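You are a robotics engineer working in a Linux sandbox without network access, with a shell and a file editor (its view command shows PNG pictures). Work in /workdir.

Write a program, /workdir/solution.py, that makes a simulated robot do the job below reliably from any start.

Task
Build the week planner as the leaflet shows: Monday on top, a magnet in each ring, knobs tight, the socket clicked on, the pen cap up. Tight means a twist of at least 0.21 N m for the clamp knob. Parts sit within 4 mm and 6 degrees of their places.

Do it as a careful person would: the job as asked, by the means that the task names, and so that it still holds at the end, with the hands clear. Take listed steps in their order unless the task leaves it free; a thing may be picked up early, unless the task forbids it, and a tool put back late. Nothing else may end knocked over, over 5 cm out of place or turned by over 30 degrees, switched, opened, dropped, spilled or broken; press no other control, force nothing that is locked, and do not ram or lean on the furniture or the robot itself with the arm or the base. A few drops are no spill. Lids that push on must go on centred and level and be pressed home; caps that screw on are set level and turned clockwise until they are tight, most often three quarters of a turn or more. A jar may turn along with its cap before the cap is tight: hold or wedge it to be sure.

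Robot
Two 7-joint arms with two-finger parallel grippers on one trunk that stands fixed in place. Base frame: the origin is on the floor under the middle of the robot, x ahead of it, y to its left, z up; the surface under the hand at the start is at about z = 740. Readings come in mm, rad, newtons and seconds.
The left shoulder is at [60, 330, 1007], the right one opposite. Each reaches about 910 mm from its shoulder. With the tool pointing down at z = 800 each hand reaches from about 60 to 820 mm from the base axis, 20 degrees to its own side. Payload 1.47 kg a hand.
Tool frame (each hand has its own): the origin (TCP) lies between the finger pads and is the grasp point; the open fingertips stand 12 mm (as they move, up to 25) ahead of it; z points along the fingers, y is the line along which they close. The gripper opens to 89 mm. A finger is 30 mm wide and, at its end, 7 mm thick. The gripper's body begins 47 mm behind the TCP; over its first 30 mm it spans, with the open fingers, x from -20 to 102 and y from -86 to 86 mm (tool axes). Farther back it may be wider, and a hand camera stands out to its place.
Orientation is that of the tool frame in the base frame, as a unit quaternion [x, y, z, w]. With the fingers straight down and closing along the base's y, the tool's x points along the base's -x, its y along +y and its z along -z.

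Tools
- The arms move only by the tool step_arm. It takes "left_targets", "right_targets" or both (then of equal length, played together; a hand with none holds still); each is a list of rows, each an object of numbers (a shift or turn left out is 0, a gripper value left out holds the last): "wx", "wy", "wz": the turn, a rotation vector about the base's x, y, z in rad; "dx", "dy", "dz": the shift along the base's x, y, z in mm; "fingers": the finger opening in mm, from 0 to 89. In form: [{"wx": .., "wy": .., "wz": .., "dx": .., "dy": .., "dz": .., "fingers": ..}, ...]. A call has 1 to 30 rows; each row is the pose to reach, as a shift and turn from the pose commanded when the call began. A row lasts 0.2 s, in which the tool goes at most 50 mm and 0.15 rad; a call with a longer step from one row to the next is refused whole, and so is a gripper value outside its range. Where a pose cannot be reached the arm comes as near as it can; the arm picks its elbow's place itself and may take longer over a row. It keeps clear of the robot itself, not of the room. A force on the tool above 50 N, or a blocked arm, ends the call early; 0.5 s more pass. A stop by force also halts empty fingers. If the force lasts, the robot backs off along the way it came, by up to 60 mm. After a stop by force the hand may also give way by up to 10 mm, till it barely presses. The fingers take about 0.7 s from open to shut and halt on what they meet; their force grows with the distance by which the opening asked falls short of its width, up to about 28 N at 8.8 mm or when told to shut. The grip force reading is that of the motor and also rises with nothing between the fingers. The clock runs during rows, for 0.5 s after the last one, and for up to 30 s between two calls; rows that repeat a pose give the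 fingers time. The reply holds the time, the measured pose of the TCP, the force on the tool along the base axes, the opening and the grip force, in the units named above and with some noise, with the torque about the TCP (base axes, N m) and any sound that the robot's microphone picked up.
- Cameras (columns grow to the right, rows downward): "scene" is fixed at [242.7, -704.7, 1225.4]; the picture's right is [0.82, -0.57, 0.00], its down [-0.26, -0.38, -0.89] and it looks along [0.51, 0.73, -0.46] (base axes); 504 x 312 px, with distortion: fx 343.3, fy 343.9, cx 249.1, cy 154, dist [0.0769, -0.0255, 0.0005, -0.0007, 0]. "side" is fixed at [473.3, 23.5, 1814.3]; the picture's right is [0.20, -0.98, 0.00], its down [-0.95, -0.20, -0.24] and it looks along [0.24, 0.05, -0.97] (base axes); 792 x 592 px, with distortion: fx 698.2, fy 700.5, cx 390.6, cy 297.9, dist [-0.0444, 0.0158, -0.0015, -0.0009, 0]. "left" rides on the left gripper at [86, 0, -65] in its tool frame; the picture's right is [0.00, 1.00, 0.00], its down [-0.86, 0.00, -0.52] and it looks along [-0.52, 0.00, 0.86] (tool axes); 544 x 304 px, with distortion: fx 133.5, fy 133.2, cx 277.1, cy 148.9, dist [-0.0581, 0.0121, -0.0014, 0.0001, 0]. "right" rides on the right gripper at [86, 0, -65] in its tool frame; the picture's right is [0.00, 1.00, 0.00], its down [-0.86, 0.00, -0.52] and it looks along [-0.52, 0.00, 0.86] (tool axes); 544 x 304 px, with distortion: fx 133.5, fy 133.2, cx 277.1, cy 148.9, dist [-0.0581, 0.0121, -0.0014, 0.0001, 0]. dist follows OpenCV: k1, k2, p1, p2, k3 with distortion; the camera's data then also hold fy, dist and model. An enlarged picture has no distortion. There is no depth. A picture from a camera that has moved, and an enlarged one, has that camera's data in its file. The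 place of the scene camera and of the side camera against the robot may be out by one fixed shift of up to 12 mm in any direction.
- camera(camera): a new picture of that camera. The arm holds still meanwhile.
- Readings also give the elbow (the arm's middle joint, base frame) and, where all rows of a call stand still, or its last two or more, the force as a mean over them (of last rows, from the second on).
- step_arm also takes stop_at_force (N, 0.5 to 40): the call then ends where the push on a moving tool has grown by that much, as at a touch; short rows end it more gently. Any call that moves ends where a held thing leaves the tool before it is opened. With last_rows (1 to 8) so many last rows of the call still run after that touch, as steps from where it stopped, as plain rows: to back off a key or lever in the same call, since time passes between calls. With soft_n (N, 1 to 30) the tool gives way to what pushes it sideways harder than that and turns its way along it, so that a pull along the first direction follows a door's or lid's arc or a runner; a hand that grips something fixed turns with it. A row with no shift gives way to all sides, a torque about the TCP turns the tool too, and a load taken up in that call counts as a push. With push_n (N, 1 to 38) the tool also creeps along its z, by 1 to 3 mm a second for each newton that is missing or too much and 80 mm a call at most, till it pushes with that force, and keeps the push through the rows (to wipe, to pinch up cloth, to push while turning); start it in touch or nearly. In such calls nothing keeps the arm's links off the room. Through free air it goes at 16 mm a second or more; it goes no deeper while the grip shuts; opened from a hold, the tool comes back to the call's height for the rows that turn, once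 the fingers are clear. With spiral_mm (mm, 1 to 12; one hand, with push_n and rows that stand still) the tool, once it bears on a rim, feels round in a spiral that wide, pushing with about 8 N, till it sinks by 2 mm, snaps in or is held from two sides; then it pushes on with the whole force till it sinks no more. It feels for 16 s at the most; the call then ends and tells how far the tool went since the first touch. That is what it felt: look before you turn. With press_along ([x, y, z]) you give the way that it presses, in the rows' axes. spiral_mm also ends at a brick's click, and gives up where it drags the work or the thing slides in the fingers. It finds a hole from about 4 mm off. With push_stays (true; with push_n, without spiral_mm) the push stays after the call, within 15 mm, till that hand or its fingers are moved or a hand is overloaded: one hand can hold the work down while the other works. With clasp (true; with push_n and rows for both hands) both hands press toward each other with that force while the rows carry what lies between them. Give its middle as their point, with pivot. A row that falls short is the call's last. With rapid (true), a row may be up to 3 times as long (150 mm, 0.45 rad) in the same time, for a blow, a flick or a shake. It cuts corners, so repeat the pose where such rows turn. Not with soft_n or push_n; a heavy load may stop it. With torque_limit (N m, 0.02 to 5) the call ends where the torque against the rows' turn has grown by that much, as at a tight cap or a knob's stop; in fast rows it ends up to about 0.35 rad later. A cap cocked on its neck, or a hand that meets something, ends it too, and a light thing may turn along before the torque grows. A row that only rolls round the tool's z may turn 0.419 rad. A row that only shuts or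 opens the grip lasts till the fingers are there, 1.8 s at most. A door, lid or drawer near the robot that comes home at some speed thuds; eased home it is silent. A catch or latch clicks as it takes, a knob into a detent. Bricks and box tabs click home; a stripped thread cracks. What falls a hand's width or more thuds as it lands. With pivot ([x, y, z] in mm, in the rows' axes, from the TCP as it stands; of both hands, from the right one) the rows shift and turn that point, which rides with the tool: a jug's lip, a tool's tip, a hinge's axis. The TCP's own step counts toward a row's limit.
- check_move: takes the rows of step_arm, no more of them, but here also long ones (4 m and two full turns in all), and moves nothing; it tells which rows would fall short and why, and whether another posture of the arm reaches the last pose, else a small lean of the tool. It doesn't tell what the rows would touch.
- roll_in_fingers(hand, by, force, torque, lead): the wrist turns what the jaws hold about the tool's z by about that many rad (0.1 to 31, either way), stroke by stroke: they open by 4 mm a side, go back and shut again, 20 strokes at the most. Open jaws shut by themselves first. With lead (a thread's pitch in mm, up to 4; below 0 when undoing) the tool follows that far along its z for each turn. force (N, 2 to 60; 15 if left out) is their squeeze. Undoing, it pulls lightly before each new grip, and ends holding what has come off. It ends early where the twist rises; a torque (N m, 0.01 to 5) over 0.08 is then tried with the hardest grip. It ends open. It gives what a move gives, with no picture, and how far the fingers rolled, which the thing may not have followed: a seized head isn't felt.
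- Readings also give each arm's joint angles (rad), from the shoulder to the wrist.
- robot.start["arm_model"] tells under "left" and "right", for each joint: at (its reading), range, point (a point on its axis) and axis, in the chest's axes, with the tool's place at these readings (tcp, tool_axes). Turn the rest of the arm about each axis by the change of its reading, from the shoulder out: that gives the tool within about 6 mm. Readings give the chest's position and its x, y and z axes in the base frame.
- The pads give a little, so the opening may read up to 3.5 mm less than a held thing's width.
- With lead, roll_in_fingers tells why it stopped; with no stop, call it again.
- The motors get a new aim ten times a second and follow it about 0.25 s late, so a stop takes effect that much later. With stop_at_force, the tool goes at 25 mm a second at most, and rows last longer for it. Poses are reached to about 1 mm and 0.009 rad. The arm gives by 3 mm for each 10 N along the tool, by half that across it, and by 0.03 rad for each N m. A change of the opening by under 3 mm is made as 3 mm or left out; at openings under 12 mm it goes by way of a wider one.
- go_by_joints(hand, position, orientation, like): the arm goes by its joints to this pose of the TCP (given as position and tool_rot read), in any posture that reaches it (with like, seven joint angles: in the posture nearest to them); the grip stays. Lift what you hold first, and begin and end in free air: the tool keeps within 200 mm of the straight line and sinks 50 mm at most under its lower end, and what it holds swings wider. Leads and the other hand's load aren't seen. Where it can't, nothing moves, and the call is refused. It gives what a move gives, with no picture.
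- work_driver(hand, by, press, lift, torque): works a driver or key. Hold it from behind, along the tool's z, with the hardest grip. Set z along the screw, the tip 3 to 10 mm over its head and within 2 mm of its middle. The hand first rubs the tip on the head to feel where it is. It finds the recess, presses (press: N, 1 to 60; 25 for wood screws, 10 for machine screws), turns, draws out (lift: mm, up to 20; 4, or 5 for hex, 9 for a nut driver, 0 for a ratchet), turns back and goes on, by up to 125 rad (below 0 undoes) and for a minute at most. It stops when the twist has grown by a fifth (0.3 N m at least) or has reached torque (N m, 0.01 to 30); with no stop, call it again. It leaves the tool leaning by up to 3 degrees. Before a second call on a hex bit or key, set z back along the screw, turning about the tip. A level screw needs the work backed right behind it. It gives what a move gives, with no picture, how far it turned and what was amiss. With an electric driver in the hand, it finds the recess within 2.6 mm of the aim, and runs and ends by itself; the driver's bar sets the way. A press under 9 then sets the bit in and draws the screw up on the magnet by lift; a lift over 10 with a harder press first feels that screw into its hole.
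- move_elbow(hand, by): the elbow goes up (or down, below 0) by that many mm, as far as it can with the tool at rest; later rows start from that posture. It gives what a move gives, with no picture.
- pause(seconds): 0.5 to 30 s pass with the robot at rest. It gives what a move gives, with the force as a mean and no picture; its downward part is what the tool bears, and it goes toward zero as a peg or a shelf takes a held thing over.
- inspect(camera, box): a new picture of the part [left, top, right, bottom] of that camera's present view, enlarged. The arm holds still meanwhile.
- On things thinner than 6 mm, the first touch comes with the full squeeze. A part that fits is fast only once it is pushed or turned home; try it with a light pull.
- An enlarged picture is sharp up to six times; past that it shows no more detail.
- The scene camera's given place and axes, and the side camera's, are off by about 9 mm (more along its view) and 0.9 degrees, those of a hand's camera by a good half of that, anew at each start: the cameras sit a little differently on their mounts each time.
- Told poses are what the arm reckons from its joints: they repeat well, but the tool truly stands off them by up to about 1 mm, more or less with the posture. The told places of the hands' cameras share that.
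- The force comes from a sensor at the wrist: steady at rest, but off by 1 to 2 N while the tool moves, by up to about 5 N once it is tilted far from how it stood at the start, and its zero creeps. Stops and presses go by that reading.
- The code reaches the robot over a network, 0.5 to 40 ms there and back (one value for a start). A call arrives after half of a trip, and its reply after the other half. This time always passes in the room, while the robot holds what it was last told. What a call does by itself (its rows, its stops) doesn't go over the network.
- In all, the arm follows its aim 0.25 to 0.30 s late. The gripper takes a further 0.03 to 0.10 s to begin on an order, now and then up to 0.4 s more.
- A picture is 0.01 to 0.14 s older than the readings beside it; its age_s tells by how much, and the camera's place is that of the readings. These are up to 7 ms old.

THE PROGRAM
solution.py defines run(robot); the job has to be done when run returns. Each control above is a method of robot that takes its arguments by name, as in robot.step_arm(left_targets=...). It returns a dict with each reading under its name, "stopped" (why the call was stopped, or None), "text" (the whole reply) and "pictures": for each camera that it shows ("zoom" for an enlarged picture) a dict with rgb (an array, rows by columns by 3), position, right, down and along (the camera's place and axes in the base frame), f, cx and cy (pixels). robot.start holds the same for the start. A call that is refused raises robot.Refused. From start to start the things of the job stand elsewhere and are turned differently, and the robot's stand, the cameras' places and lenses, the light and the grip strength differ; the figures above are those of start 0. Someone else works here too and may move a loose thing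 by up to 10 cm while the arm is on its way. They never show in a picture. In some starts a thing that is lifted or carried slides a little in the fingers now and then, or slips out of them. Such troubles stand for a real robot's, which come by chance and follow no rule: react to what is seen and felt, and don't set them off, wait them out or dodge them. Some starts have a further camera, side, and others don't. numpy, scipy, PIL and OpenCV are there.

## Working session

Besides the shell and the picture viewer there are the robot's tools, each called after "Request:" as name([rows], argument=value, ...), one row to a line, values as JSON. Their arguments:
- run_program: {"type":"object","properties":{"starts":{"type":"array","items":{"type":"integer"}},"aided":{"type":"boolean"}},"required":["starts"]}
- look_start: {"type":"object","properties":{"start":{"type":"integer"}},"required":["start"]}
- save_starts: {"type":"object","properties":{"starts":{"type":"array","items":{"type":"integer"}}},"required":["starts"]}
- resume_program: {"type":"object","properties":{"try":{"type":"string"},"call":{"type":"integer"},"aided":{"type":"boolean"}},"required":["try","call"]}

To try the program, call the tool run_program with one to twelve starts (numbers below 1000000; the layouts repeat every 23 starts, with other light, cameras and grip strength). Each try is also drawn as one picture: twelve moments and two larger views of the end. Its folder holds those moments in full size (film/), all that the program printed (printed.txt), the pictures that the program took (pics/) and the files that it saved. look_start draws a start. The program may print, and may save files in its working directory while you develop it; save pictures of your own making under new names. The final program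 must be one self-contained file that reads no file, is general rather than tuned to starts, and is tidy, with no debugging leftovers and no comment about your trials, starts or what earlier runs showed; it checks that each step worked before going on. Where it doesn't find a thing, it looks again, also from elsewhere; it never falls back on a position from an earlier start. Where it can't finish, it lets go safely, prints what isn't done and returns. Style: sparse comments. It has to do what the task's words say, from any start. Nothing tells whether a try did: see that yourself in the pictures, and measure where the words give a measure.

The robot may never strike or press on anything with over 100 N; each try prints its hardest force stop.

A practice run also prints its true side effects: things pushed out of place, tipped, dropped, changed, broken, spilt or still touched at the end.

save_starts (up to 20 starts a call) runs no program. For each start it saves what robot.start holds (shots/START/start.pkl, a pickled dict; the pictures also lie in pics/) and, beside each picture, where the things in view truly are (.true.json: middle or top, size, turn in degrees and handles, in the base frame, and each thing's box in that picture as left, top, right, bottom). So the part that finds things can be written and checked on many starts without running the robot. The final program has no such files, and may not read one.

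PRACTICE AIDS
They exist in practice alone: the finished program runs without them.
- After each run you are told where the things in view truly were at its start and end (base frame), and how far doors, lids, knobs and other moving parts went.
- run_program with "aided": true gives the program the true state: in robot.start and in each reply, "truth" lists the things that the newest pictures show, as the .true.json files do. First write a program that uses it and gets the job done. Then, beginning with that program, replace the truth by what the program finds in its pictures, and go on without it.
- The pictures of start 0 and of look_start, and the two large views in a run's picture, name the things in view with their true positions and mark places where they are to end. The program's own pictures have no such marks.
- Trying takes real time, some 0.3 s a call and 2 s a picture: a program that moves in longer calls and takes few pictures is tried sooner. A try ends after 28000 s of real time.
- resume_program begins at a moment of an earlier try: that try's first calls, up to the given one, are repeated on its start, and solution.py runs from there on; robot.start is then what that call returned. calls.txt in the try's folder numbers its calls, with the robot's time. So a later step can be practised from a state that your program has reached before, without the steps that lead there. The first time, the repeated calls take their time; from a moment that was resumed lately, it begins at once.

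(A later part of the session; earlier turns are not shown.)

```bash
cd /workdir && cat src/c_vision.py
```

```text
# ---------------------------------------------------------------- pictures

# Hue and its tolerance in degrees, then the ranges of saturation and of brightness against the table's.
COLOURS = {
    'red': (0, 14, 0.50, 2, 0.45, 3), 'orange': (29, 10, 0.38, 2, 0.6, 3), 'yellow': (53, 9, 0.36, 2, 0.6, 3),
    'green': (113, 22, 0.235, 0.65, 0.7, 3), 'teal': (176, 13, 0.40, 2, 0.3, 3), 'blue': (208, 14, 0.22, 0.75, 0.8, 3),
    'navy': (220, 20, 0.19, 0.8, 0.12, 1.1), 'purple': (274, 18, 0.35, 2, 0.35, 3), 'pink': (341, 14, 0.18, 0.55, 0.6, 3),
    'wood': (38, 24, 0.08, 0.32, 0.5, 1.8), 'table': (123, 38, 0.05, 0.26, 0.3, 1.9),
    'dark': (None, 0, -1, 0.3, -1, 0.92), 'light': (None, 0, -1, 0.15, 0.8, 9), 'grey': (None, 0, -1, 0.3, -1, 9),
}
TABLE_COLOUR = np.array([0.87, 1.0, 0.88])


def colour_match(image, colour):
    image = image.astype(np.float32)
    hue, saturation, value = np.moveaxis(cv2.cvtColor(image, cv2.COLOR_RGB2HSV), -1, 0)
    centre, tolerance, pale, vivid, dim, bright = COLOURS[colour]
    if centre is None:
        slack = (0.022 + 0.016 * value - image[..., 1] + np.maximum(image[..., 0], image[..., 2])) / 0.025
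    else:
        slack = (tolerance - np.abs((hue - centre + 180) % 360 - 180)) / 6
    slack = np.min([slack, (vivid - saturation) / 0.05, (saturation - pale) / 0.05,
                    (value - dim) / 0.12, (bright - value) / 0.12], 0)
    return np.clip(slack + 0.5, 0, 1).astype(np.float32)


class View:
    """An undistorted picture, with the camera's pose and the boxes that stand in its way."""

    def __init__(self, picture, pose, white):
        self.rgb, self.pose, self.white, self.blockers = picture['rgb'], pose, white, Boxes.join([])
        self.f, self.centre = picture['f'], np.array([picture['cx'], picture['cy']])
        self.size = np.array(self.rgb.shape[1::-1])
        self.image = cv2.GaussianBlur(self.rgb.astype(np.float32), (0, 0), 0.6)
        self.tones = {}

    @property
    def eye(self):
        return self.pose[:3, 3]

    def project(self, points):
        local = (points - self.eye) @ self.pose[:3, :3]
        return local[..., :2] / np.maximum(local[..., 2:], 1e-3) * self.f + self.centre

    def rays(self, pixels):
        flat = (np.asarray(pixels, float) - self.centre) / self.f
        return np.concatenate([flat, np.ones_like(flat[..., :1])], -1) @ self.pose[:3, :3].T

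    def on_level(self, pixels, z):
        rays = self.rays(pixels)
        return self.eye + rays * (z - self.eye[2]) / np.minimum(rays[..., 2:], -1e-3)

    def inside(self, pixels, border=3):
        return np.all((pixels >= border) & (pixels < self.size - border), -1)

    def sees(self, points):
        return self.inside(self.project(points)) & ~self.blockers.hide(points, self.eye, 0.3)

    def block(self, boxes):
        self.blockers = boxes.only(boxes.distances(self.eye[None])[:, 0] > 25)
        return self

    def values(self, image, points):
        return sample(image, self.project(points)[None])[0]

    def tone(self, colour):
        """How well each pixel matches the named colour, from 0 to 1."""
        if colour not in self.tones:
            self.tones[colour] = colour_match(self.image / self.white, colour)
        return self.tones[colour]


def sample(image, pixels):
    pixels = pixels.astype(np.float32)
    return cv2.remap(image, pixels[..., 0], pixels[..., 1], cv2.INTER_LINEAR, borderMode=cv2.BORDER_REPLICATE)


class Trace:
    """The edges that a view should show of a shape, and the edges that it does show across them."""

    def __init__(self, shape, T, view, colour, axes, pivot, sigma, reach=None):
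        eye = placed(inverse(T), view.eye)
        sight = unit(eye - shape.points)
        a, b = np.sum(sight * shape.n1, 1), np.sum(sight * shape.n2, 1)
        outline = (a > 0) != (b > 0)
        points = placed(T, shape.points)
        index = np.nonzero(np.where(shape.smooth, outline, np.maximum(a, b) > 0.03))[0]
        index = index[view.sees(points[index])]
        index = index[~hidden(shape.points[index], eye, shape.solids, -0.25)]
        index = index[::1 + len(index) // 600]
        self.count = len(index)
        if not self.count:
            return
        points, R = points[index], T[:3, :3]
        self.pixels = pixels = view.project(points)
        along = view.project(points + 0.1 * shape.tangents[index] @ R.T) - pixels
        self.weight = np.minimum(np.linalg.norm(along, axis=1) * 10 * shape.spacing / 2.5, 1)
        along = unit(along)
        across = np.c_[-along[:, 1], along[:, 0]]
        outward = view.project(points + 0.1 * (shape.n1 + shape.n2)[index] @ R.T) - pixels
        across *= np.where(np.sum(outward * across, 1) < 0, -1, 1)[:, None]
        motions = [np.broadcast_to(axis, points.shape) for axis in axes.T]
        motions += [np.cross(axis, points - pivot) * np.pi / 180 for axis in axes.T]
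        self.rates = np.stack([np.sum((view.project(points + 0.01 * m) - pixels) * across, 1) * 100
                               for m in motions], 1)
        if reach is None:
            reach = np.clip(3 * np.percentile(np.linalg.norm(self.rates * sigma, axis=1), 90), 4, 60)
        self.reach = reach = int(np.ceil(reach))
        steps = np.arange(-reach - 1, reach + 1.1, 0.5)
        grid = pixels[:, None] + steps[:, None] * across[:, None]
        profile = sum(sample(view.image, grid + k * along[:, None]) for k in (-1.5, 0, 1.5)) / 3
        faint = 0.03 * np.linalg.norm(profile[:, 2:-2], axis=2) + 2.5
        slope = np.linalg.norm(profile[:, 2:] - profile[:, :-2], axis=2)
        left, middle, right = slope[:, :-2], slope[:, 1:-1], slope[:, 2:]
        self.offsets = steps[2:-2] + 0.25 * (left - right) / np.minimum(left - 2 * middle + right, -1e-6)
        self.peaks = ((middle >= left) & (middle > right)) * middle ** 2 / (middle ** 2 + faint ** 2)
        self.across = across
        if colour:
            grid = grid[:, 2:-2]
            inner, outer = (sample(view.tone(colour), grid + k * across[:, None]) for k in (-2, 2))
            self.peaks *= np.where(outline[index, None], (0.15 + 0.85 * inner) * (1 - 0.5 * outer),
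                                   0.15 + 0.55 * np.maximum(inner, outer))

    def votes(self, moves, slack):
        spread = maximum_filter1d(self.peaks, 1 + 4 * int(slack), axis=1)
        spread = cv2.blur(spread, (1 + 2 * int(slack), 1)) * self.weight[:, None]
        column = np.clip(np.rint((moves @ self.rates.T + self.reach) * 2), 0, 4 * self.reach).astype(int)
        return spread[np.arange(self.count), column].sum(1)

    def match(self, move, slack):
        error = self.offsets - (self.rates @ move)[:, None]
        strength = self.peaks / (1 + (error / slack) ** 2) ** 2
        rows, best = np.arange(self.count), strength.argmax(1)
        return self.offsets[rows, best], strength[rows, best] * self.weight


class Fit:
    """The pose near a guess at which a shape's edges lie on the edges in the views.

    shots pairs the shape with each view. sigma tells how far the guess may be out: along the axes in mm,
    then about them in degrees.
    """

    def __init__(self, shots, guess, sigma, colour=None, axes=np.eye(3), pivot=None):
        self.sigma = sigma = np.maximum(np.array(sigma, float), 1e-3)
        self.pose, self.score, self.count, self.spread = guess, 0.0, 0, sigma
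        pivot = placed(guess, shots[0][0].middle) if pivot is None else pivot
        total = np.zeros(6)
        for reach, slacks in ((None, (2, 1.5, 1)), (5, (2, 1, 0.7)), (3, (0.7, 0.5, 0.5))):
            traces = [Trace(shape, self.pose, view, colour, axes, pivot, sigma, reach) for shape, view in shots]
            self.traces = traces = [trace for trace in traces if trace.count]
            self.count = sum(trace.weight.sum() for trace in traces)
            if self.count < 4:
                self.score = 0.0
                return
            starts = self.search() if reach is None else [np.zeros(6)]
            move = max((self.descend(start, total, slacks) for start in starts), key=lambda r: r[0])[1]
            self.pose = shifted(turned(self.pose, turn(axes @ np.radians(move[3:])), pivot), axes @ move[:3])
            pivot, total = pivot + axes @ move[:3], total + move
        self.score = sum(trace.match(move, 1.5)[1].sum() for trace in traces) / self.count

    def search(self):
        random = np.random.default_rng(0)
        moves = np.vstack([np.zeros(6), random.normal(size=(1500, 6)) * self.sigma * 1.2])
        slack = max(1, max(trace.reach for trace in self.traces) // 10)
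        for scale in (0.3, 0.12, 0):
            votes = sum(trace.votes(moves, slack) for trace in self.traces) / self.count
            best = moves[np.argsort(0.003 * np.sum((moves / self.sigma) ** 2, 1) - votes)[:12]]
            moves = np.vstack([best, np.repeat(best, 50, 0) + random.normal(size=(600, 6)) * self.sigma * scale])
            slack = max(1, slack // 2)
        return np.vstack([best[:3], np.zeros(6)])

    def descend(self, move, total, slacks):
        for slack in np.repeat(slacks, 2):
            H, g, support = np.diag(self.sigma ** -2.0), -total / self.sigma ** 2, 0
            for trace in self.traces:
                offsets, weights = trace.match(move, slack)
                H = H + 2 * trace.rates.T @ (trace.rates * weights[:, None])
                g = g + 2 * trace.rates.T @ (weights * offsets)
                support += weights.sum()
            move = np.linalg.solve(H, g)
        self.spread = np.sqrt(np.diag(np.linalg.inv(H)))
        return support / self.count - 0.003 * np.sum(((total + move) / self.sigma) ** 2), move
```

```bash
cd /workdir && cat src/d_kit.py
```

```text
# ---------------------------------------------------------------- the kit

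DAYS = {'Friday': 'orange', 'Thursday': 'pink', 'Wednesday': 'blue', 'Tuesday': 'green', 'Monday': 'yellow'}
RIDGE_Y, RIDGE_TOP, PLATE_TOP, HOLE_X, STUD_X = 20.0, 40.0, 16.0, 115.0, 119.5
POST_BODY, POST_LENGTH, STRIP_HEIGHT = 187.0, 221.0, 30.0
POCKET, SOCKET_STUD = (-59.6, -30.7), (112.0, -35.0)


class Hold:
    """A way to pinch a part: the tool's pose in the part's frame, and the width between the pads."""

    def __init__(self, tool, width, cost):
        self.tool, self.width, self.cost = tool, width, cost


class Kind:
    """What a sort of part looks like, how it can lie on the table and how it can be held."""

    def __init__(self, shape, colour, ups, round_=False, rolls=2, symmetry=1):
        self.shape, self.colour, self.round = shape.done(), colour, round_
        self.holds, self.marks, self.ups = [], [], [unit(np.array(up, float)) for up in ups]
        long = Z if round_ else np.eye(3)[np.argmax(shape.high - shape.low)]
        across = X if long[2] else Z
        self.lookalikes = [turned(np.eye(4), about(across, flip) @ about(long, roll), shape.middle)
                           for roll in np.arange(0, 360, 360 / rolls) for flip in (0, 180)]
        self.spins = [frame(R=about(Z, angle)) for angle in np.arange(0, 360, 360 / (12 if round_ else symmetry))]
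        cloud = np.random.default_rng(0).uniform(shape.low, shape.high, (300, 3))
        self.inner = cloud[np.any([(cloud @ n.T < d - 1).all(1) for n, d in shape.solids], 0)][:80]

    def pinch(self, axis, width, points, toward, spread, depths, cost=0.0):
        """Adds holds that close along the axis, the fingers pointing within spread degrees of toward."""
        opened = gripper_boxes(min(width + 7, 89))
        for angle, sign, (k, depth) in itertools.product(range(-spread, min(spread + 1, 180), 15), (1, -1),
                                                         enumerate(depths)):
            z = about(axis, angle) @ toward
            R = np.c_[np.cross(sign * axis, z), sign * axis, z]
            for point in np.array(points, float):
                tool = frame(point + z * (depth - fingertip(width)), R)
                if opened.at(tool).clearance(self.shape.boxes) > 0.4:
                    askew = abs((angle + 45) % 90 - 45) / 90
                    lever = np.linalg.norm(point - self.shape.middle) / 70
                    self.holds.append(Hold(tool, width, cost + 0.5 * k + askew + lever ** 2))
        return self

    def mark(self, x, y, z, normal, look, expected=1.0):
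        """Adds a patch that shows a colour, or print, and so tells lookalike poses apart."""
        points = np.random.default_rng(0).uniform(*np.transpose([x, y, z]), (60, 3))
        self.marks.append((points, normal, look, expected))
        return self

    def resting(self, up, x=0.0, y=0.0, yaw=0.0):
        """The pose on the table with this side up and, at yaw 0, the longest side along x."""
        along = np.eye(3)[np.argmax((self.shape.high - self.shape.low) * (np.abs(up) < 0.5))]
        side = unit(np.cross(up, Z if self.round and abs(up[2]) < 0.5 else along))
        R = about(Z, yaw) @ np.array([np.cross(side, up), side, up])
        middle = R @ self.shape.middle
        return frame((x - middle[0], y - middle[1], TABLE - np.min(self.shape.corners @ up)), R)

    def mismatch(self, T, views):
        """How badly the marks in sight agree with this pose, and how many of them are in sight."""
        errors = []
        for (points, normal, look, expected), view in itertools.product(self.marks, views):
            points = placed(T, points)
            facing = normal is None or unit(view.eye - points[0]) @ T[:3, :3] @ normal > 0.25
            seen = view.sees(points)
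            if facing and seen.mean() > 0.7:
                if look == 'print':
                    light = view.values(view.image, points[seen]).sum(1)
                    value = np.clip((light.std() / (light.mean() + 20) - 0.04) / 0.08, 0, 1)
                else:
                    value = view.values(view.tone(look), points[seen]).mean()
                errors.append(abs(value - expected))
        return np.mean(errors) if errors else 0.3, len(errors)

    def fill(self, T, views):
        """The share of the part's outline that has its colour."""
        points = placed(T, self.inner)
        tones = np.concatenate([view.values(view.tone(self.colour), points)[view.sees(points)] for view in views])
        return tones.mean() if len(tones) > 5 else 0.0


def base_kind():
    shape = Shape(3).box((-135, 135), (-60, 1), (1.9, 15)).box((-135, 135), (39, 60), (1.9, 15))
    shape.box((-135, 135), (1, 39), (1.9, 39.2)).cone((7, 7), (15, 23.4), SOCKET_STUD, (False, True))
    for x in (-HOLE_X, HOLE_X):
        shape.loop(rectangle((x - 11.2, x + 11.2), (RIDGE_Y - 11.2, RIDGE_Y + 11.2), 38.2), Z)
    shape.loop(rectangle((POCKET[0] - 36.6, POCKET[0] + 36.6), (POCKET[1] - 17.6, POCKET[1] + 17.6), 15), Z)
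    kind = Kind(shape, 'dark', [Z], rolls=1)
    kind.lookalikes = [np.eye(4), frame(R=about(Z, 180))]
    shape.corners[shape.corners[:, 2] < 2, 2] = 0
    return kind.pinch(Y, 38, [(0, RIDGE_Y, 28)], -Z, 30, (7, 3, -1))


def post_kind():
    shape = Shape().box((-10.9, 10.9), (-10.9, 10.9), (0, POST_BODY))
    shape.cone((3.7, 3.7), (POST_BODY, POST_LENGTH - 0.4), (HOLE_X - STUD_X, 0), (False, True))
    for y in (-3.7, 3.7):
        shape.line((10.9, y, 0), (10.9, y, POST_BODY), X, X)
        for z, normal in ((0, -Z), (POST_BODY, Z)):
            shape.line((10.9, y, z), (2.5, y, z), normal, normal)
    kind = Kind(shape, 'light', [Y], rolls=4).mark((-5.5, -3.5), (-1, 1), (192, 217), None, 'grey')
    for axis in (X, Y):
        kind.pinch(axis, 22, [(0, 0, z) for z in (85, 110, 135)], np.cross(axis, Z), 180, (7, 2))
        kind.pinch(axis, 22, [(0, 0, 170)], -Z, 30, (6,))
    return kind


def strip_kind(colour):
    kind = Kind(Shape(3).box((-111.6, 111.6), (-3, 3), (0.3, 29.6)), colour, [Z, Y])
    for x, normal in itertools.product((-1, 1), (-Y, Y)):
        kind.mark(sorted((97 * x, 78 * x)), 3 * normal[[1, 1]], (9, 21), normal, 'print', x < 0 and normal[1] < 0)
    kind.pinch(Y, 6, [(x, 0, 24) for x in range(-90, 91, 15)], -Z, 30, (8, 3))
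    for face in (Y, -Y):
        kind.pinch(Z, 30, [(x, 0, 15) for x in (-100, -85, -60, -35, 35, 60, 85, 100)], face, 15, (1.4, -2.5), 1.0)
    return kind


def rail_kind():
    shape = Shape(3).box((-135, 135), (-10.9, 10.9), (0.3, 19.6))
    for x, (z, normal) in itertools.product((-STUD_X, STUD_X), ((0.3, -Z), (19.6, Z))):
        shape.loop(circle(6.1, z, (x, 0), 16), normal)
    kind = Kind(shape, 'navy', [Z], rolls=4, symmetry=2)
    for side in (-1, 1):
        kind.mark((-70, 70), (11 * side,) * 2, (6, 14), side * Y, 'print')
        kind.mark((-70, 70), (-4, 4), (10 + 10 * side,) * 2, side * Z, 'print', 0)
    points = [(x, 0, 10) for x in (-60, -30, 0, 30, 60)]
    return kind.pinch(Y, 22, points, -Z, 45, (6, 1, -4)).pinch(Z, 20, points, Y, 180, (7,), 1.5)


def knob_kind():
    shape = Shape(1.5).cone((15, 15), (0.3, 12.6)).loop(circle(5.25, 12.6), Z).loop(circle(5.25, 0.3), -Z)
    return Kind(shape, 'dark', [Z, X], True, 1).pinch(Y, 30, [(0, 0, 6.5)], -Z, 180, (3.5, -2, -6))


def magnet_kind():
    shape = Shape(1.5).cone((11, 11), (0, 3.4))
    for radii, heights in (((11, 6.9), (3.4, 6)), ((6.9, 6.9), (6, 16.7)), ((6.9, 8), (16.7, 18.6))):
        shape.cone(radii, heights, rims=(False, False))
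    shape.cone((8, 8), (18.6, 22.6), rims=(False, True))
    return Kind(shape, 'red', [Z, (1, 0, 0.16)], True, 1).pinch(Y, 16, [(0, 0, 20)], -Z, 105, (11, 7, 4))


def eraser_kind():
    shape = Shape().box((-35, 35), (-16.7, 16.7), (0.3, 4)).box((-35, 35), (-16.7, 16.7), (4, 25.5))
    kind = Kind(shape, 'light', [Z, Y], symmetry=2).mark((-25, 25), (-10, 10), (26, 26), Z, 'light')
    kind.mark((-25, 25), (-10, 10), (0, 0), -Z, 'light', 0)
    for side in (-1, 1):
        kind.mark((-25, 25), (17 * side,) * 2, (0.5, 3), side * Y, 'light', 0)
    kind.pinch(X, 70, [(0, 0, 17)], -Z, 180, (8, 3, -3))
    return kind.pinch(Y, 33, [(0, 0, 15)], -Z, 180, (9, 3, -3)).pinch(Z, 26, [(0, 0, 13)], Y, 180, (9, 3))


def socket_kind():
    shape = Shape(1.5).cone((12.9, 12.9), (0.2, 47.8)).loop(circle(8.7, 47.8), Z)
    return Kind(shape, 'teal', [Z, X], True, 1).pinch(Y, 26, [(0, 0, 34)], -Z, 180, (10, 5))


def pen_kind():
    shape = Shape()
    for heights, rims in (((0.5, 94), (True, True)), ((94, 100), (False, True)), ((100, 133.3), (False, True))):
        shape.cone((7.75, 7.75), heights, rims=rims)
    kind = Kind(shape, 'purple', [X], True, 1).mark((-1, 1), (-1, 1), (112, 122), None, 'purple')
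    return kind.pinch(Y, 16, [(0, 0, z) for z in (68, 82, 112)], -Z, 180, (6, 2))
```

```bash
cd /workdir && cat src/e_motion.py src/f_survey.py
```

```text
def effort(q, other):
    return 0.4 * np.linalg.norm((q - other) * JOINT_WEIGHTS, axis=-1)


class Part:
    """A thing with a shape, lying loose or riding on a hand or on another part."""

    def __init__(self, name, kind):
        self.name, self.kind, self.shape = name, kind, kind.shape
        self.carrier = self.offset = None

    @property
    def pose(self):
        return self.offset if self.carrier is None else self.carrier.pose @ self.offset

    @property
    def centre(self):
        return placed(self.pose, self.shape.middle)

    @property
    def boxes(self):
        return self.shape.boxes.at(self.pose)

    def put(self, T, carrier=None):
        self.carrier, self.offset = carrier, T if carrier is None else inverse(carrier.pose) @ T

    def rides(self, carrier):
        return self.carrier is carrier or isinstance(self.carrier, Part) and self.carrier.rides(carrier)


class Room:
    """The robot's latest readings and everything known to stand around it."""

    def __init__(self, robot):
        self.robot, self.readings = robot, dict(robot.start)
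        self.parts = []
        self.fixtures = {'table': Boxes.spanning([(470, 1500), (-900, 900), (TABLE - 60, TABLE)]),
                         'trunk': Boxes.spanning([(-120, 130), (-210, 210), (300, 1150)]),
                         'leaflet': Boxes.spanning([(820, 1200), (-400, 400), (TABLE, TABLE + 320)]),
                         'rack': Boxes.spanning([(490, 950), (-600, 600), (TABLE, TABLE + 50)])}
        self.arms = self.left, self.right = Arm(self, 'left'), Arm(self, 'right')

    def call(self, control, **arguments):
        try:
            reply = getattr(self.robot, control)(**arguments)
        except self.robot.Refused as refusal:
            raise Trouble(f'{control} was refused: {refusal}')
        self.readings.update(reply)
        return reply

    def boxes(self, skip=()):
        return Boxes.join(part.boxes for part in self.parts if part.pose is not None and part not in skip)


class Arm:
    def __init__(self, room, hand):
        start = room.robot.start
        self.room, self.hand, self.side = room, hand, 1 if hand == 'left' else -1
        self.chain = Chain(start['arm_model'][hand], frame(start['chest position'], np.transpose(start['chest axes'])))
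        self.lens = lens = start['pictures'][hand]
        axes = Rotation.from_matrix(np.c_[lens['right'], lens['down'], lens['along']]).as_matrix()
        self.mount = inverse(self.pose) @ frame(lens['position'], axes)
        self.white = np.ones(3)

    def reading(self, name):
        return np.array(self.room.readings[f'{self.hand}_{name}'], float)

    @property
    def pose(self):
        return frame(self.reading('position'), Rotation.from_quat(self.reading('tool_rot')).as_matrix())

    @property
    def joints(self):
        return self.reading('joint angles')

    @property
    def width(self):
        return float(np.clip(self.reading('grip_width'), 0, 89))

    @property
    def other(self):
        return self.room.right if self is self.room.left else self.room.left

    @property
    def load(self):
        return [part for part in self.room.parts if part.rides(self)]

    def hand_boxes(self, opening=None):
        """The gripper and what it holds, in the tool frame."""
        held = [part.shape.boxes.at(inverse(self.pose) @ part.pose) for part in self.load]
        return Boxes.join([gripper_boxes(self.width if opening is None else opening)] + held)

    def body(self):
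        centres, radii = self.chain.spheres(self.chain.forward(self.joints)[3])
        links = Boxes(centres[0], np.tile(np.eye(3), (len(radii), 1, 1)), np.outer(radii, [0.9] * 3))
        return Boxes.join([links, gripper_boxes(self.width).at(self.pose)])

    def obstacles(self, skip=()):
        return Boxes.join([*self.room.fixtures.values(), self.room.boxes(self.load + list(skip)), self.other.body()])

    def link_room(self, q, obstacles):
        centres, radii = self.chain.spheres(self.chain.forward(q)[3])
        return (obstacles.distances(centres.reshape(-1, 3)).min(0).reshape(len(centres), -1) - radii)[:, 1:].min(1)

    def postures(self, poses, obstacles, count=40):
        """Postures at the first pose from which the tool can run on through the others, and their costs."""
        q = self.chain.postures(poses[0])
        if not len(q):
            return q, np.zeros(0)
        order = np.argsort(self.chain.discomfort(q))[:1 + len(q) * 3 // 4]
        way = [T for A, B in zip(poses, poses[1:]) for T in between(A, B, 35)]
        trail, good = self.chain.follow(q[order[::1 + len(order) // count]], poses[:1] + way)
        flat, shape = trail.reshape(-1, 7), trail.shape[:2]
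        good &= self.link_room(flat, obstacles).reshape(shape).min(1) > 8
        good &= self.chain.agility(flat).reshape(shape).min(1) > (0.045 if way else 0)
        return trail[good, 0], self.chain.discomfort(flat).reshape(shape).max(1)[good]

    def route(self, goal):
        """Postures to pass, by straight lines in joint space, that keep the arm clear on its way to the goal."""
        obstacles, hand, start = self.obstacles(), self.hand_boxes(), self.joints
        ends = self.chain.forward([start, goal])[0]
        slack = [min(hand.at(T).clearance(obstacles), MARGIN) - 4 for T in ends]
        ceiling = max(ends[:, 2, 3].max() + 80, TABLE + 380)
        edge = min(ends[:, 0, 3].min() - 30, 500 if self.load else 330)

        def free(a, b):
            q = np.linspace(a, b, 2 + int(np.sum(np.abs(b - a) * JOINT_WEIGHTS) / 0.035))
            poses = self.chain.forward(q)[0]
            at = poses[:, :3, 3]
            if at[:, 2].max() > ceiling or at[:, 0].min() < edge or self.link_room(q, obstacles).min() < 5:
                return False
            need = np.min([s + 0.2 * np.linalg.norm(at - T[:3, 3], axis=1) for s, T in zip(slack, ends)], 0)
            return all(hand.at(poses[i]).clearance(obstacles) >= min(need[i], MARGIN)
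                       for i in np.argsort(np.arange(len(q)) % 7))

        if free(start, goal):
            return [goal]
        random = np.random.default_rng(int(self.room.readings['t'] * 10))
        trees = [[[start]], [[goal]]]
        for attempt in range(500):
            mine, theirs = trees[attempt % 2], trees[1 - attempt % 2]
            aim = start + (goal - start) * random.uniform(size=7) + random.normal(size=7) * (0.15 + attempt / 600)
            if attempt < 24:
                raised = shifted(ends[attempt % 2], random.normal(size=3) * 30 + Z * (40 + 12 * attempt))
                aim = self.chain.follow(mine[0], between(ends[attempt % 2], raised, 60))[0][0, -1]
            aim = np.clip(aim, *self.chain.limits.T)
            branch = min(mine, key=lambda path: np.linalg.norm((path[-1] - aim) * JOINT_WEIGHTS))
            if not free(branch[-1], aim):
                continue
            mine.append(branch + [aim])
            for other in sorted(theirs, key=lambda path: np.linalg.norm((path[-1] - aim) * JOINT_WEIGHTS))[:3]:
                if free(aim, other[-1]):
                    path = (mine[-1] + other[::-1])[::-1 if attempt % 2 else 1]
                    stops = [0]
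                    while stops[-1] < len(path) - 1:
                        stops.append(next(j for j in range(len(path) - 1, stops[-1], -1)
                                          if j == stops[-1] + 1 or free(path[stops[-1]], path[j])))
                    return [path[i] for i in stops[1:]]
        return None

    def travel(self, T, then=(), like=None, opening=None):
        """Goes to T through free air, in a posture fit for the straight moves that follow."""
        goals, costs = self.postures([T, *then], self.obstacles())
        goals = goals[np.argsort(costs + effort(goals, self.joints if like is None else like))]
        for goal in goals[:1 + len(goals) * 2 // 3:1 + len(goals) // 4]:
            stops = self.route(goal)
            if stops:
                hops = [q for a, b in zip([self.joints] + stops, stops)
                        for q in np.linspace(a, b, 2 + int(np.max(np.abs(b - a) * JOINT_WEIGHTS) / 0.8))[1:]]
                for q, pose in zip(hops, [*self.chain.forward(hops)[0][:-1], T]):
                    reply = self.room.call('go_by_joints', hand=self.hand, position=pose[:3, 3].tolist(), like=q.tolist(),
                                           orientation=Rotation.from_matrix(pose[:3, :3]).as_quat().tolist())
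                    if reply['stopped']:
                        raise Trouble(f'the {self.hand} arm was stopped on its way')
                return self.rows([self.pose], opening)
        raise Trouble(f'the {self.hand} arm has no way to {T[:3, 3].round()}')

    def rows(self, poses, opening=None, **options):
        origin, rows = self.pose, []
        for T in poses:
            values = np.r_[T[:3, 3] - origin[:3, 3], turn_vector(T[:3, :3] @ origin[:3, :3].T)]
            rows.append(dict(zip(('dx', 'dy', 'dz', 'wx', 'wy', 'wz'), values.tolist())))
            if opening is not None:
                rows[-1]['fingers'] = float(opening)
        return self.room.call('step_arm', **{f'{self.hand}_targets': rows}, **options)['stopped']

    def line(self, T, step=25.0, **options):
        """Moves straight to T; tells why it stopped short, if it did."""
        while True:
            poses = between(self.pose, T, step)
            stopped = self.rows(poses[:30], **options)
            if stopped or len(poses) <= 30:
                return stopped

    def grip(self, opening):
        self.rows([self.pose] * 2, opening)

    def picture(self, points=None, least=91):
        """An enlarged picture of the region round the points; without points, of the whole view."""
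        camera, lens = self.pose @ self.mount, self.lens
        size = np.array(lens['rgb'].shape[1::-1], float)
        low, high = np.zeros(2), size
        if points is not None:
            local = placed(inverse(camera), points)
            flat = local[:, :2] / np.maximum(local[:, 2:], 10)
            r2 = np.minimum(np.sum(flat ** 2, 1, keepdims=True), 5)
            pixels = flat * (1 + lens['dist'][0] * r2 + lens['dist'][1] * r2 ** 2) * lens['f'] + [lens['cx'], lens['cy']]
            low, high = np.clip(pixels.min(0), 0, size), np.clip(pixels.max(0), 0, size)
            span = size * np.clip(np.max((high - low + 8) / size), least / size[0], 1)
            low = np.clip((low + high - span) / 2, 0, size - span)
            high = low + span
        picture = self.room.call('inspect', camera=self.hand, box=np.r_[low, high].tolist())['pictures']['zoom']
        return View(picture, camera, self.white).block(Boxes.join([gripper_boxes(self.width).at(self.pose), self.other.body()]))

    def calibrate(self):
        """Finds how the camera really sits from pictures of the hand's own fingers over bare table."""
        shots = []
        for opening in (22, 55, 89):
            self.grip(opening)
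            corners = [(x, y, 10) for x in (-35, 22) for y in (-64, 64)]
            shots.append((finger_outline(self.width), self.picture(placed(self.pose, corners))))
        for sigma in ((4, 4, 7, 0.6, 0.6, 0.6), (1, 1, 1.5, 0.4, 0.4, 0.4)):
            for _, view in shots:
                view.pose, view.blockers = self.mount, Boxes.join([])
            fit = Fit(shots, np.eye(4), sigma, axes=self.mount[:3, :3], pivot=self.mount[:3, 3])
            self.mount = inverse(fit.pose) @ self.mount
        return fit.score

    def facing(self, target, distance, R, lean=0.0):
        """The tool pose with these axes at which the camera has the target that far ahead."""
        sight = R @ about(Y, lean) @ self.mount[:3, 2]
        return frame(target - distance * sight - R @ self.mount[:3, 3], R)


# ---------------------------------------------------------------- finding things

class Map:
    """Views laid out as seen from straight above."""
    CELL = 2.0
    XS, YS = np.arange(420, 1160, CELL), np.arange(-720, 720, CELL)

    def __init__(self, views):
        self.views, self.masks = views, []
        for view in views:
            pixels = np.stack(np.meshgrid(*(np.arange(2, size, 4) for size in view.size)), -1)
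            clear = view.sees(view.on_level(pixels.reshape(-1, 2), TABLE + 45)).reshape(pixels.shape[:2])
            self.masks.append(cv2.resize(clear.astype(np.float32), tuple(view.size.tolist())))

    def tone(self, colour, z=TABLE):
        points = np.stack(np.broadcast_arrays(self.XS[:, None], self.YS, z), -1)
        total, weights = 0, 1e-9
        for view, mask in zip(self.views, self.masks):
            pixels, sight = view.project(points), view.eye - points
            weight = sample(mask, pixels) * view.inside(pixels) * view.f ** 2 * (sight[..., 2] / np.sum(sight ** 2, 2)) ** 4
            weight = weight * 1e6
            total, weights = total + weight * sample(view.tone(colour), pixels), weights + weight
        return (total / weights).astype(np.float32)

    def where(self, cells):
        """From columns and rows to x and y."""
        return np.asarray(cells, float)[..., ::-1] * self.CELL + [self.XS[0], self.YS[0]]

    def largest(self, mask):
        """The places of the cells in the mask's largest patch."""
        count, labels, stats, _ = cv2.connectedComponentsWithStats(mask.astype(np.uint8))
        cells = np.argwhere(labels == 1 + stats[1:, cv2.CC_STAT_AREA].argmax()) if count > 1 else np.zeros((0, 2))
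        return self.where(cells[:, ::-1])

    def table_edge(self):
        band = self.tone('table')[:, np.abs(self.YS) < 450] > 0.5
        return float(np.median(self.XS[band.argmax(0)][band.any(0)]))

    def leaflet(self):
        """The boxes that the leaflet stands in, leaning back from its front edge."""
        cells = self.largest((self.tone('light') > 0.5) & (self.XS[:, None] > 790) & (np.abs(self.YS) < 560))
        if len(cells) < 1000:
            return Boxes.join([])
        front = cells[np.unique(cells[:, 1], return_index=True)[1]]
        lines = [np.polyfit(*pair.T[::-1], 1) for pair in map(np.array, itertools.combinations(front[::9], 2))]
        edge = max((front[np.abs(np.polyval(line, front[:, 1]) - front[:, 0]) < 3] for line in lines
                    if abs(line[0]) < 0.6), key=len)
        (_, a), (_, b), line = edge[0], edge[-1], np.polyfit(edge[:, 1], edge[:, 0], 1)
        T = frame((np.polyval(line, (a + b) / 2), (a + b) / 2, TABLE), about(Z, -np.degrees(np.arctan(line[0]))))
        half = (b - a) / T[0, 0] / 2 + 8
        return Boxes.spanning([[(0.3 * z - 6, 300), (-half, half), (z, z + 80)] for z in range(0, 320, 80)]).at(T)

    def rack(self, edge):
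        """The box round the low wooden rack that the strips stand in."""
        wood = ((self.tone('wood', TABLE + 4) > 0.5) & (self.XS[:, None] > edge + 10)).astype(np.uint8)
        wood = cv2.morphologyEx(wood, cv2.MORPH_OPEN, np.ones((3, 3)))
        cells = self.largest(cv2.morphologyEx(wood, cv2.MORPH_CLOSE, np.ones((15, 15))))
        if len(cells) < 500:
            return Boxes.join([])
        (x, y), (length, width), yaw = cv2.minAreaRect(cells.astype(np.float32))
        limits = [(-length / 2 - 3, length / 2 + 3), (-width / 2 - 3, width / 2 + 3), (0, 17)]
        return Boxes.spanning(limits).at(frame((x, y, TABLE), about(Z, yaw)))

    def guesses(self, kind, up, allowed, count):
        """Poses at which a part that lies with this side up would cover a patch of its colour."""
        corners = placed(kind.resting(up), kind.shape.corners)
        length, width = np.ptp(corners[:, :2], axis=0) / 2
        top = corners[:, 2].max() if width < 40 else TABLE + PLATE_TOP
        tone = self.tone(kind.colour, top) * allowed
        column, row, columns, rows = cv2.boundingRect(cv2.medianBlur((tone > 0.4).astype(np.uint8), 3))
        if not rows:
            return []
        tone, disc = tone[row:row + rows, column:column + columns], kind.round and abs(up[2]) > 0.5
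        steps = np.arange(-(np.hypot(length, width) + 8) // self.CELL, 0) * self.CELL
        x, y = np.meshgrid(*[np.r_[steps, 0, -steps[::-1]]] * 2, indexing='ij')
        best, yaws = np.zeros_like(tone), np.zeros_like(tone)
        for yaw in [0] if disc else np.arange(-90, 90, np.clip(25 * width / length, 2.5, 10) if width < 40 else 4):
            u, v, _ = np.tensordot(about(Z, -yaw), [x, y, 0 * x], 1)
            outside = np.hypot(x, y) - width if disc else np.maximum(np.abs(u) - length, np.abs(v) - width)
            inner, rim = outside < 0, (outside > 1.5) & (outside < 7)
            kernel = (inner / inner.sum() - 0.7 * rim / rim.sum()).astype(np.float32)
            match = cv2.filter2D(tone, -1, kernel, borderType=cv2.BORDER_CONSTANT)
            yaws[match > best], best = yaw, np.maximum(best, match)
        found = []
        while len(found) < count and best.max() > 0.22:
            i, j = np.unravel_index(best.argmax(), best.shape)
            found.append(kind.resting(up, *self.where((j + column, i + row)), yaws[i, j]))
            cv2.ellipse(best, (int(j), int(i)), (int(width / 2 + 4), int(length / 2)), -float(yaws[i, j]), 0, 360, 0, -1)
        return found


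class Sighting:
    """A part's pose as fitted to the views, and how well they bear it out."""

    def __init__(self, kind, guess, views, sigma, axes=np.eye(3), pivot=None):
        self.kind, self.views = kind, views
        self.fit = Fit([(kind.shape, view) for view in views], guess, sigma, kind.colour, axes, pivot)
        self.pose = self.fit.pose
        self.quality = self.fit.score * min(1.0, 0.25 + 1.25 * kind.fill(self.pose, views))
        self.mismatch, self.marks = kind.mismatch(self.pose, views)

    def best_lookalike(self, sigma, bias=0.04):
        """Tries the part turned over and round; the present pose stays unless another is clearly better."""
        others = [Sighting(self.kind, self.pose @ flip, self.views, sigma) for flip in self.kind.lookalikes[1:]]
        return max([self] + others, key=lambda s: s.quality - 0.6 * s.mismatch + bias * (s is self))
```

```bash
cd /workdir && cat src/g_plan.py src/h_handling.py src/i_job.py
```

```text
# ---------------------------------------------------------------- planning how to hold things

HOVER = 60.0


def backed(tool, distance=HOVER):
    return shifted(tool, -distance * tool[:3, 2])


class Spot:
    """Where a part is met: the poses that serve equally, and the straight way out of there."""

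    def __init__(self, poses, lift=45 * Z, midair=False):
        self.poses, self.lift, self.midair = poses, lift, midair
        self.known = {}


class Berth:
    """One arm's way to take or leave a part at a spot with one hold."""

    def __init__(self, arm, hold, spot, pose, opening):
        self.arm, self.hold, self.spot, self.pose, self.opening = arm, hold, spot, pose, opening
        self.postures, self.costs, self.like = None, None, None

    @property
    def tool(self):
        return self.pose @ self.hold.tool


class Planner:
    """Finds holds, and stops on the way, with which a part gets from where it is to where it belongs."""

    def __init__(self, room, part, ignore=()):
        self.room, self.part = room, part
        skip = [other for other in room.parts if other is part or other.rides(part) or other in ignore]
        self.obstacles = Boxes.join([*room.fixtures.values(), room.boxes(skip)])

    def opening(self, hold, tool, lift):
        """The widest opening with which the hand comes and goes untouched, and the room that it has."""
        shut = gripper_boxes(hold.width)
        if any(shut.at(shifted(tool, lift * s)).clearance(self.obstacles, 5) < 1 for s in (0, 0.3, 0.6, 1)):
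            return None, 0
        for spare in (20, 13, 8):
            opening = min(hold.width + spare, 89)
            hand = gripper_boxes(opening)
            room = min(hand.at(backed(tool, s)).clearance(self.obstacles, 9) for s in (0, 12, 30, HOVER))
            if room > 1 + spare / 8:
                return opening, min(room, spare / 2)
        return None, 0

    def berth(self, arm, hold, spot):
        """The cheapest way for this arm to meet the part at the spot with this hold, if there is any."""
        if (arm, hold) not in spot.known:
            tools = [pose @ hold.tool for pose in spot.poses]
            stretch = [np.linalg.norm(backed(tool, 247)[:3, 3] - arm.chain.points[1]) for tool in tools]
            found, tried = [], 0
            for i in np.argsort(np.abs(np.array(stretch) - 470)):
                tool = tools[i]
                if stretch[i] > 715 or tool[2, 2] > 0.3 or len(found) > 2 or tried > 5:
                    continue
                opening, room = self.opening(hold, tool, spot.lift)
                if opening is not None:
                    berth, tried = Berth(arm, hold, spot, spot.poses[i], opening), tried + 1
                    berth.postures, costs = arm.postures([tool, shifted(tool, spot.lift), backed(tool)], self.obstacles, 10)
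                    berth.costs = costs + 2 / (room + 1)
                    found += [berth] * bool(len(costs))
            spot.known[arm, hold] = min(found, key=lambda b: b.costs.min(), default=None)
        return spot.known[arm, hold]

    def legs(self, start, end, arms, holds, enough=5):
        """Carries from start to end as (cost, berth to take, berth to leave), cheapest first."""
        found = []
        for hold in sorted(holds, key=lambda h: h.cost):
            if len(found) >= enough and hold.cost > found[-1][1].hold.cost + 0.01 or len(found) >= 3 * enough:
                break
            for arm in arms:
                first, second = (start, end) if len(start.poses) < len(end.poses) or start.known else (end, start)
                if self.berth(arm, hold, first) and self.berth(arm, hold, second):
                    take, leave = self.berth(arm, hold, start), self.berth(arm, hold, end)
                    costs = (take.costs[:, None] + leave.costs + effort(take.postures[:, None], leave.postures)
                             + 0.5 * effort(take.postures, arm.joints)[:, None])
                    take.like = take.postures[costs.min(1).argmin()]
                    found.append((costs.min() + hold.cost, take, leave))
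        return sorted(found, key=lambda leg: leg[0])

    def usable(self, spot, arms, holds, limit=40):
        """The cheapest holds with which some arm can meet the part at the spot."""
        good = (hold for hold in sorted(holds, key=lambda h: h.cost) if any(self.berth(arm, hold, spot) for arm in arms))
        return list(itertools.islice(good, limit))

    def relay(self, start, stops, end, arms, holds):
        """The first of two carries by way of one of the stops; in midair the other hand takes over."""
        outward, onward = self.usable(start, arms, holds), self.usable(end, self.room.arms, self.part.kind.holds)
        found = []
        for stop in stops if outward and onward else ():
            firsts = self.legs(start, stop, arms, outward, 3)
            pairs = [(a, b) for b in (self.legs(stop, end, self.room.arms, onward, 3) if firsts else ())
                     for a in firsts if not stop.midair or self.apart(a[2], b[1])]
            if pairs:
                found.append(min(pairs, key=lambda pair: pair[0][0] + pair[1][0]))
            if len(found) >= 4:
                break
        return min(found, key=lambda pair: pair[0][0] + pair[1][0], default=[None])[0]

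    @staticmethod
    def apart(giver, taker):
        hands = [Boxes.join(gripper_boxes(b.opening).at(backed(b.tool, s)) for s in (0, HOVER)) for b in (giver, taker)]
        wrists = np.linalg.norm(backed(giver.tool, 230)[:3, 3] - backed(taker.tool, 230)[:3, 3])
        return giver.arm is not taker.arm and wrists > 230 and hands[0].clearance(hands[1]) > 14


# ---------------------------------------------------------------- looking, taking and setting down

STATIONS = (('left', 600, 340), ('right', 610, -300), ('right', 600, 30))
SPARE_STATIONS = (('left', 520, 560), ('right', 520, -540), ('left', 540, 120), ('right', 690, -380))


def grown(part, T, margin):
    low, high = part.shape.low - margin, part.shape.high + margin
    return placed(T, list(itertools.product(*zip(low, high))))


class Handler:
    """Keeps track of the parts and moves them about."""

    def __init__(self, room):
        self.room, self.edge, self.reserved = room, 500.0, Boxes.join([])

    def start(self):
        for arm in self.room.arms:
            for x, y in ((600, 330), (640, 470), (680, 200)):
                arm.travel(frame((x, y * arm.side, TABLE + 250), tool_axes(0, 30)))
                if arm.calibrate() > 0.7:
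                    break
            else:
                raise Trouble(f'the {arm.hand} camera does not show its fingers clearly')
            view = arm.picture()
            ground = np.array([(x, y, TABLE) for x in range(520, 860, 8) for y in range(-560, 560, 8)])
            arm.white = np.median(view.values(view.image, ground[view.sees(ground)]), 0) / TABLE_COLOUR
        self.survey(first=True)

    def overview(self, stations):
        views = []
        for hand, x, y in stations:
            arm = getattr(self.room, hand)
            try:
                self.make_way(arm.other, np.array([x, y, TABLE + 280]))
                arm.travel(frame((x, y, TABLE + 280), tool_axes(0, 30)), opening=89)
            except Trouble:
                continue
            tall = self.room.boxes(part for part in self.room.parts if part.carrier is None)
            for near, far in ((x - 110, x + 220), (x + 190, x + 520)):
                view = arm.picture([(near, y - 290, TABLE), (far, y + 290, TABLE)])
                views.append(view.block(Boxes.join([view.blockers, tall])))
        return views

    def survey(self, first=False):
        """Finds all loose parts afresh, from further stations if need be."""
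        loose = [part for part in self.room.parts if part.carrier is None and (first or part is not self.room.parts[0])]
        views = self.overview(STATIONS)
        if first:
            chart = Map(views)
            self.edge = chart.table_edge()
            self.room.fixtures.update(leaflet=chart.leaflet(), rack=chart.rack(self.edge))
        if not self.identify(loose, views):
            self.identify(loose, views + self.overview(SPARE_STATIONS))

    def identify(self, parts, views):
        chart, former = Map(views), {part: part.pose for part in parts}
        ground = np.stack(np.broadcast_arrays(chart.XS[:, None], chart.YS, TABLE + 1), -1)
        behind = self.room.fixtures['leaflet'].distances(ground.reshape(-1, 3)).min(0, initial=99) < 1
        allowed = ~behind.reshape(ground.shape[:2]) & (ground[..., 0] > self.edge) & (np.abs(ground[..., 1]) < 650)
        for part in parts:
            part.put(None)
        for kind in dict.fromkeys(part.kind for part in parts):
            wanted = [part for part in parts if part.kind is kind]
            guesses = [T for up in kind.ups for T in chart.guesses(kind, up, allowed, len(wanted) + 2)]
            sightings = [self.sight(kind, T, views) for T in guesses]
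            for sighting in sorted(sightings, key=lambda s: -s.quality):
                if wanted and sighting.quality > 0.33 and self.room.boxes().clearance(kind.shape.boxes.at(sighting.pose)) > -5:
                    centre = placed(sighting.pose, kind.shape.middle)
                    part = min(wanted, key=lambda p: 999 if former[p] is None else np.linalg.norm(former[p][:3, 3] - centre))
                    likely = former[part] if former[part] is not None else frame(R=about(Z, -90))
                    sighting.pose = min((sighting.pose @ flip for flip in kind.lookalikes), key=lambda T: gap(T, likely)[1])
                    sighting = Sighting(kind, sighting.pose, sighting.views, (2, 2, 1, 0, 0, 1))
                    part.put(sighting.best_lookalike((2, 2, 1, 0, 0, 1)).pose)
                    wanted.remove(part)
        return all(part.pose is not None for part in parts)

    @staticmethod
    def sight(kind, T, views):
        corners = placed(T, kind.shape.corners[::3])
        def sharpness(view):
            return view.sees(corners).mean() ** 3 * view.f / np.sum((view.eye - corners.mean(0)) ** 2)
        return Sighting(kind, T, sorted(views, key=sharpness)[-2:], (5, 5, 2, 0, 0, 4))

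    def make_way(self, arm, point, distance=330):
        """Sends an idle arm off to its own side if it is near the point."""
        if not arm.load and (arm.body().distances(point[None]).min() < distance - 120 or arm.pose[1, 3] * arm.side < 200):
            self.park(arm)

    def park(self, arm):
        arm.travel(frame((430, 520 * arm.side, TABLE + 270), tool_axes(0, 20)))

    def view_of(self, arm, part, margin=12, points=None):
        view = arm.picture(grown(part, part.pose, margin) if points is None else points)
        return view.block(Boxes.join([view.blockers, self.room.boxes([part]), self.room.fixtures['rack']]))

    def look_at(self, arm, part):
        """Measures a part that is about to be taken; fails if it is no longer there."""
        views = [self.view_of(arm, part, 18)]
        midair = part.carrier is not None
        sigma = (3, 3, 3, 2, 2, 2) if midair else (4, 4, 1.5, 0.3, 0.3, 3)
        sighting = Sighting(part.kind, part.pose, views, sigma)
        if sighting.quality < 0.35:
            raise Trouble(f'the {part.name} is not where it was')
        part.put(sighting.pose, part.carrier)
        return sighting

    def look_in_hand(self, arm, part):
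        tool = arm.pose
        sighting = Sighting(part.kind, part.pose, [self.view_of(arm, part)], (2.5, 0.3, 2.5, 0.3, 2.5, 0.3),
                            tool[:3, :3], tool[:3, 3])
        if sighting.quality > 0.35:
            part.put(sighting.pose, arm)
        return sighting

    def take(self, part, berth):
        arm, hold, giver = berth.arm, berth.hold, part.carrier
        part.put(berth.pose, giver)
        self.make_way(arm.other, berth.tool[:3, 3])
        arm.travel(backed(berth.tool), [berth.tool, shifted(berth.tool, berth.spot.lift)], berth.like, berth.opening)
        self.look_at(arm, part)
        tool = part.pose @ hold.tool
        if arm.line(backed(tool, 35)) or arm.line(tool, 5, stop_at_force=8):
            arm.line(backed(tool))
            raise Trouble(f'something is in the way of the {part.name}')
        arm.grip(max(hold.width - 12, 0))
        if not hold.width - 4.5 < arm.width < hold.width + 2.5 or arm.width < 2:
            arm.grip(berth.opening)
            arm.line(backed(tool))
            raise Trouble(f'the {part.name} is not between the fingers')
        part.put(arm.pose @ inverse(hold.tool), arm)
        arm.held_width = arm.width
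        if isinstance(giver, Arm):
            giver.grip(min(giver.width + 16, 89))
            giver.line(backed(giver.pose))
        else:
            arm.line(shifted(arm.pose, berth.spot.lift), 15)
        self.look_in_hand(arm, part)

    def carry(self, part, berth):
        """Brings the held part to where its straight way into the spot begins."""
        arm = berth.arm
        tool = berth.pose @ inverse(part.offset)
        self.make_way(arm.other, tool[:3, 3])
        arm.travel(shifted(tool, berth.spot.lift), [tool, backed(tool)])
        self.look_in_hand(arm, part)

    def let_go(self, arm, part, opening, carrier=None):
        part.put(part.pose, carrier)
        arm.grip(opening)
        arm.line(backed(arm.pose), 20)

    def set_down(self, part, berth):
        arm = berth.arm
        tool = berth.pose @ inverse(part.offset)
        arm.line(shifted(tool, 5 * Z), 15)
        arm.line(shifted(tool, -1.5 * Z), 1, stop_at_force=6)
        self.let_go(arm, part, berth.opening)
        part.put(berth.pose)

    def free_spots(self, part, near, ups, yaws):
        """Clear places on the table, nearest first to each of the given points in turn."""
        taken = Boxes.join([self.room.boxes([part]), self.reserved, self.room.fixtures['leaflet'], self.room.fixtures['rack']])
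        grid = np.array([(x, y) for x in np.arange(self.edge + 40, 800, 20) for y in range(-560, 580, 20)])
        for (up, yaw), point in itertools.product(itertools.product(ups, yaws), near):
            for x, y in grid[np.argsort(np.linalg.norm(grid - point, axis=1))[:250]]:
                T = part.kind.resting(up, x, y, yaw)
                if placed(T, part.shape.corners)[:, 0].min() > self.edge + 22 and part.shape.boxes.at(T).clearance(taken) > 27:
                    yield Spot(self.here(part, T).poses)
                    break

    @staticmethod
    def here(part, T=None):
        T = part.pose if T is None else T
        spins = part.kind.spins if part.kind.round else part.kind.spins[:1]
        if part.kind.round and abs(T[2, 2]) < 0.8:
            side = unit(np.cross(T[:3, 2], Z))
            T, spins = frame(T[:3, 3], np.c_[np.cross(side, T[:3, 2]), side, T[:3, 2]]), spins[::6]
        return Spot([T @ spin for spin in spins])


# ---------------------------------------------------------------- the job

class Job(Handler):
    def __init__(self, robot):
        super().__init__(Room(robot))
        self.base, self.rail = Part('base', base_kind()), Part('head rail', rail_kind())
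        self.posts = self.several('post', post_kind(), 2)
        self.strips = [Part(f'{day} strip', strip_kind(colour)) for day, colour in DAYS.items()]
        self.knobs, self.magnets = self.several('knob', knob_kind(), 2), self.several('magnet', magnet_kind(), 5)
        self.eraser, self.socket = Part('eraser', eraser_kind()), Part('socket', socket_kind())
        self.pen = Part('pen', pen_kind())
        self.room.parts = [self.base, self.rail, *self.posts, *self.strips, self.pen, self.socket, *self.magnets,
                           self.eraser, *self.knobs]

    @staticmethod
    def several(name, kind, count):
        return [Part(name, kind) for _ in range(count)]
```

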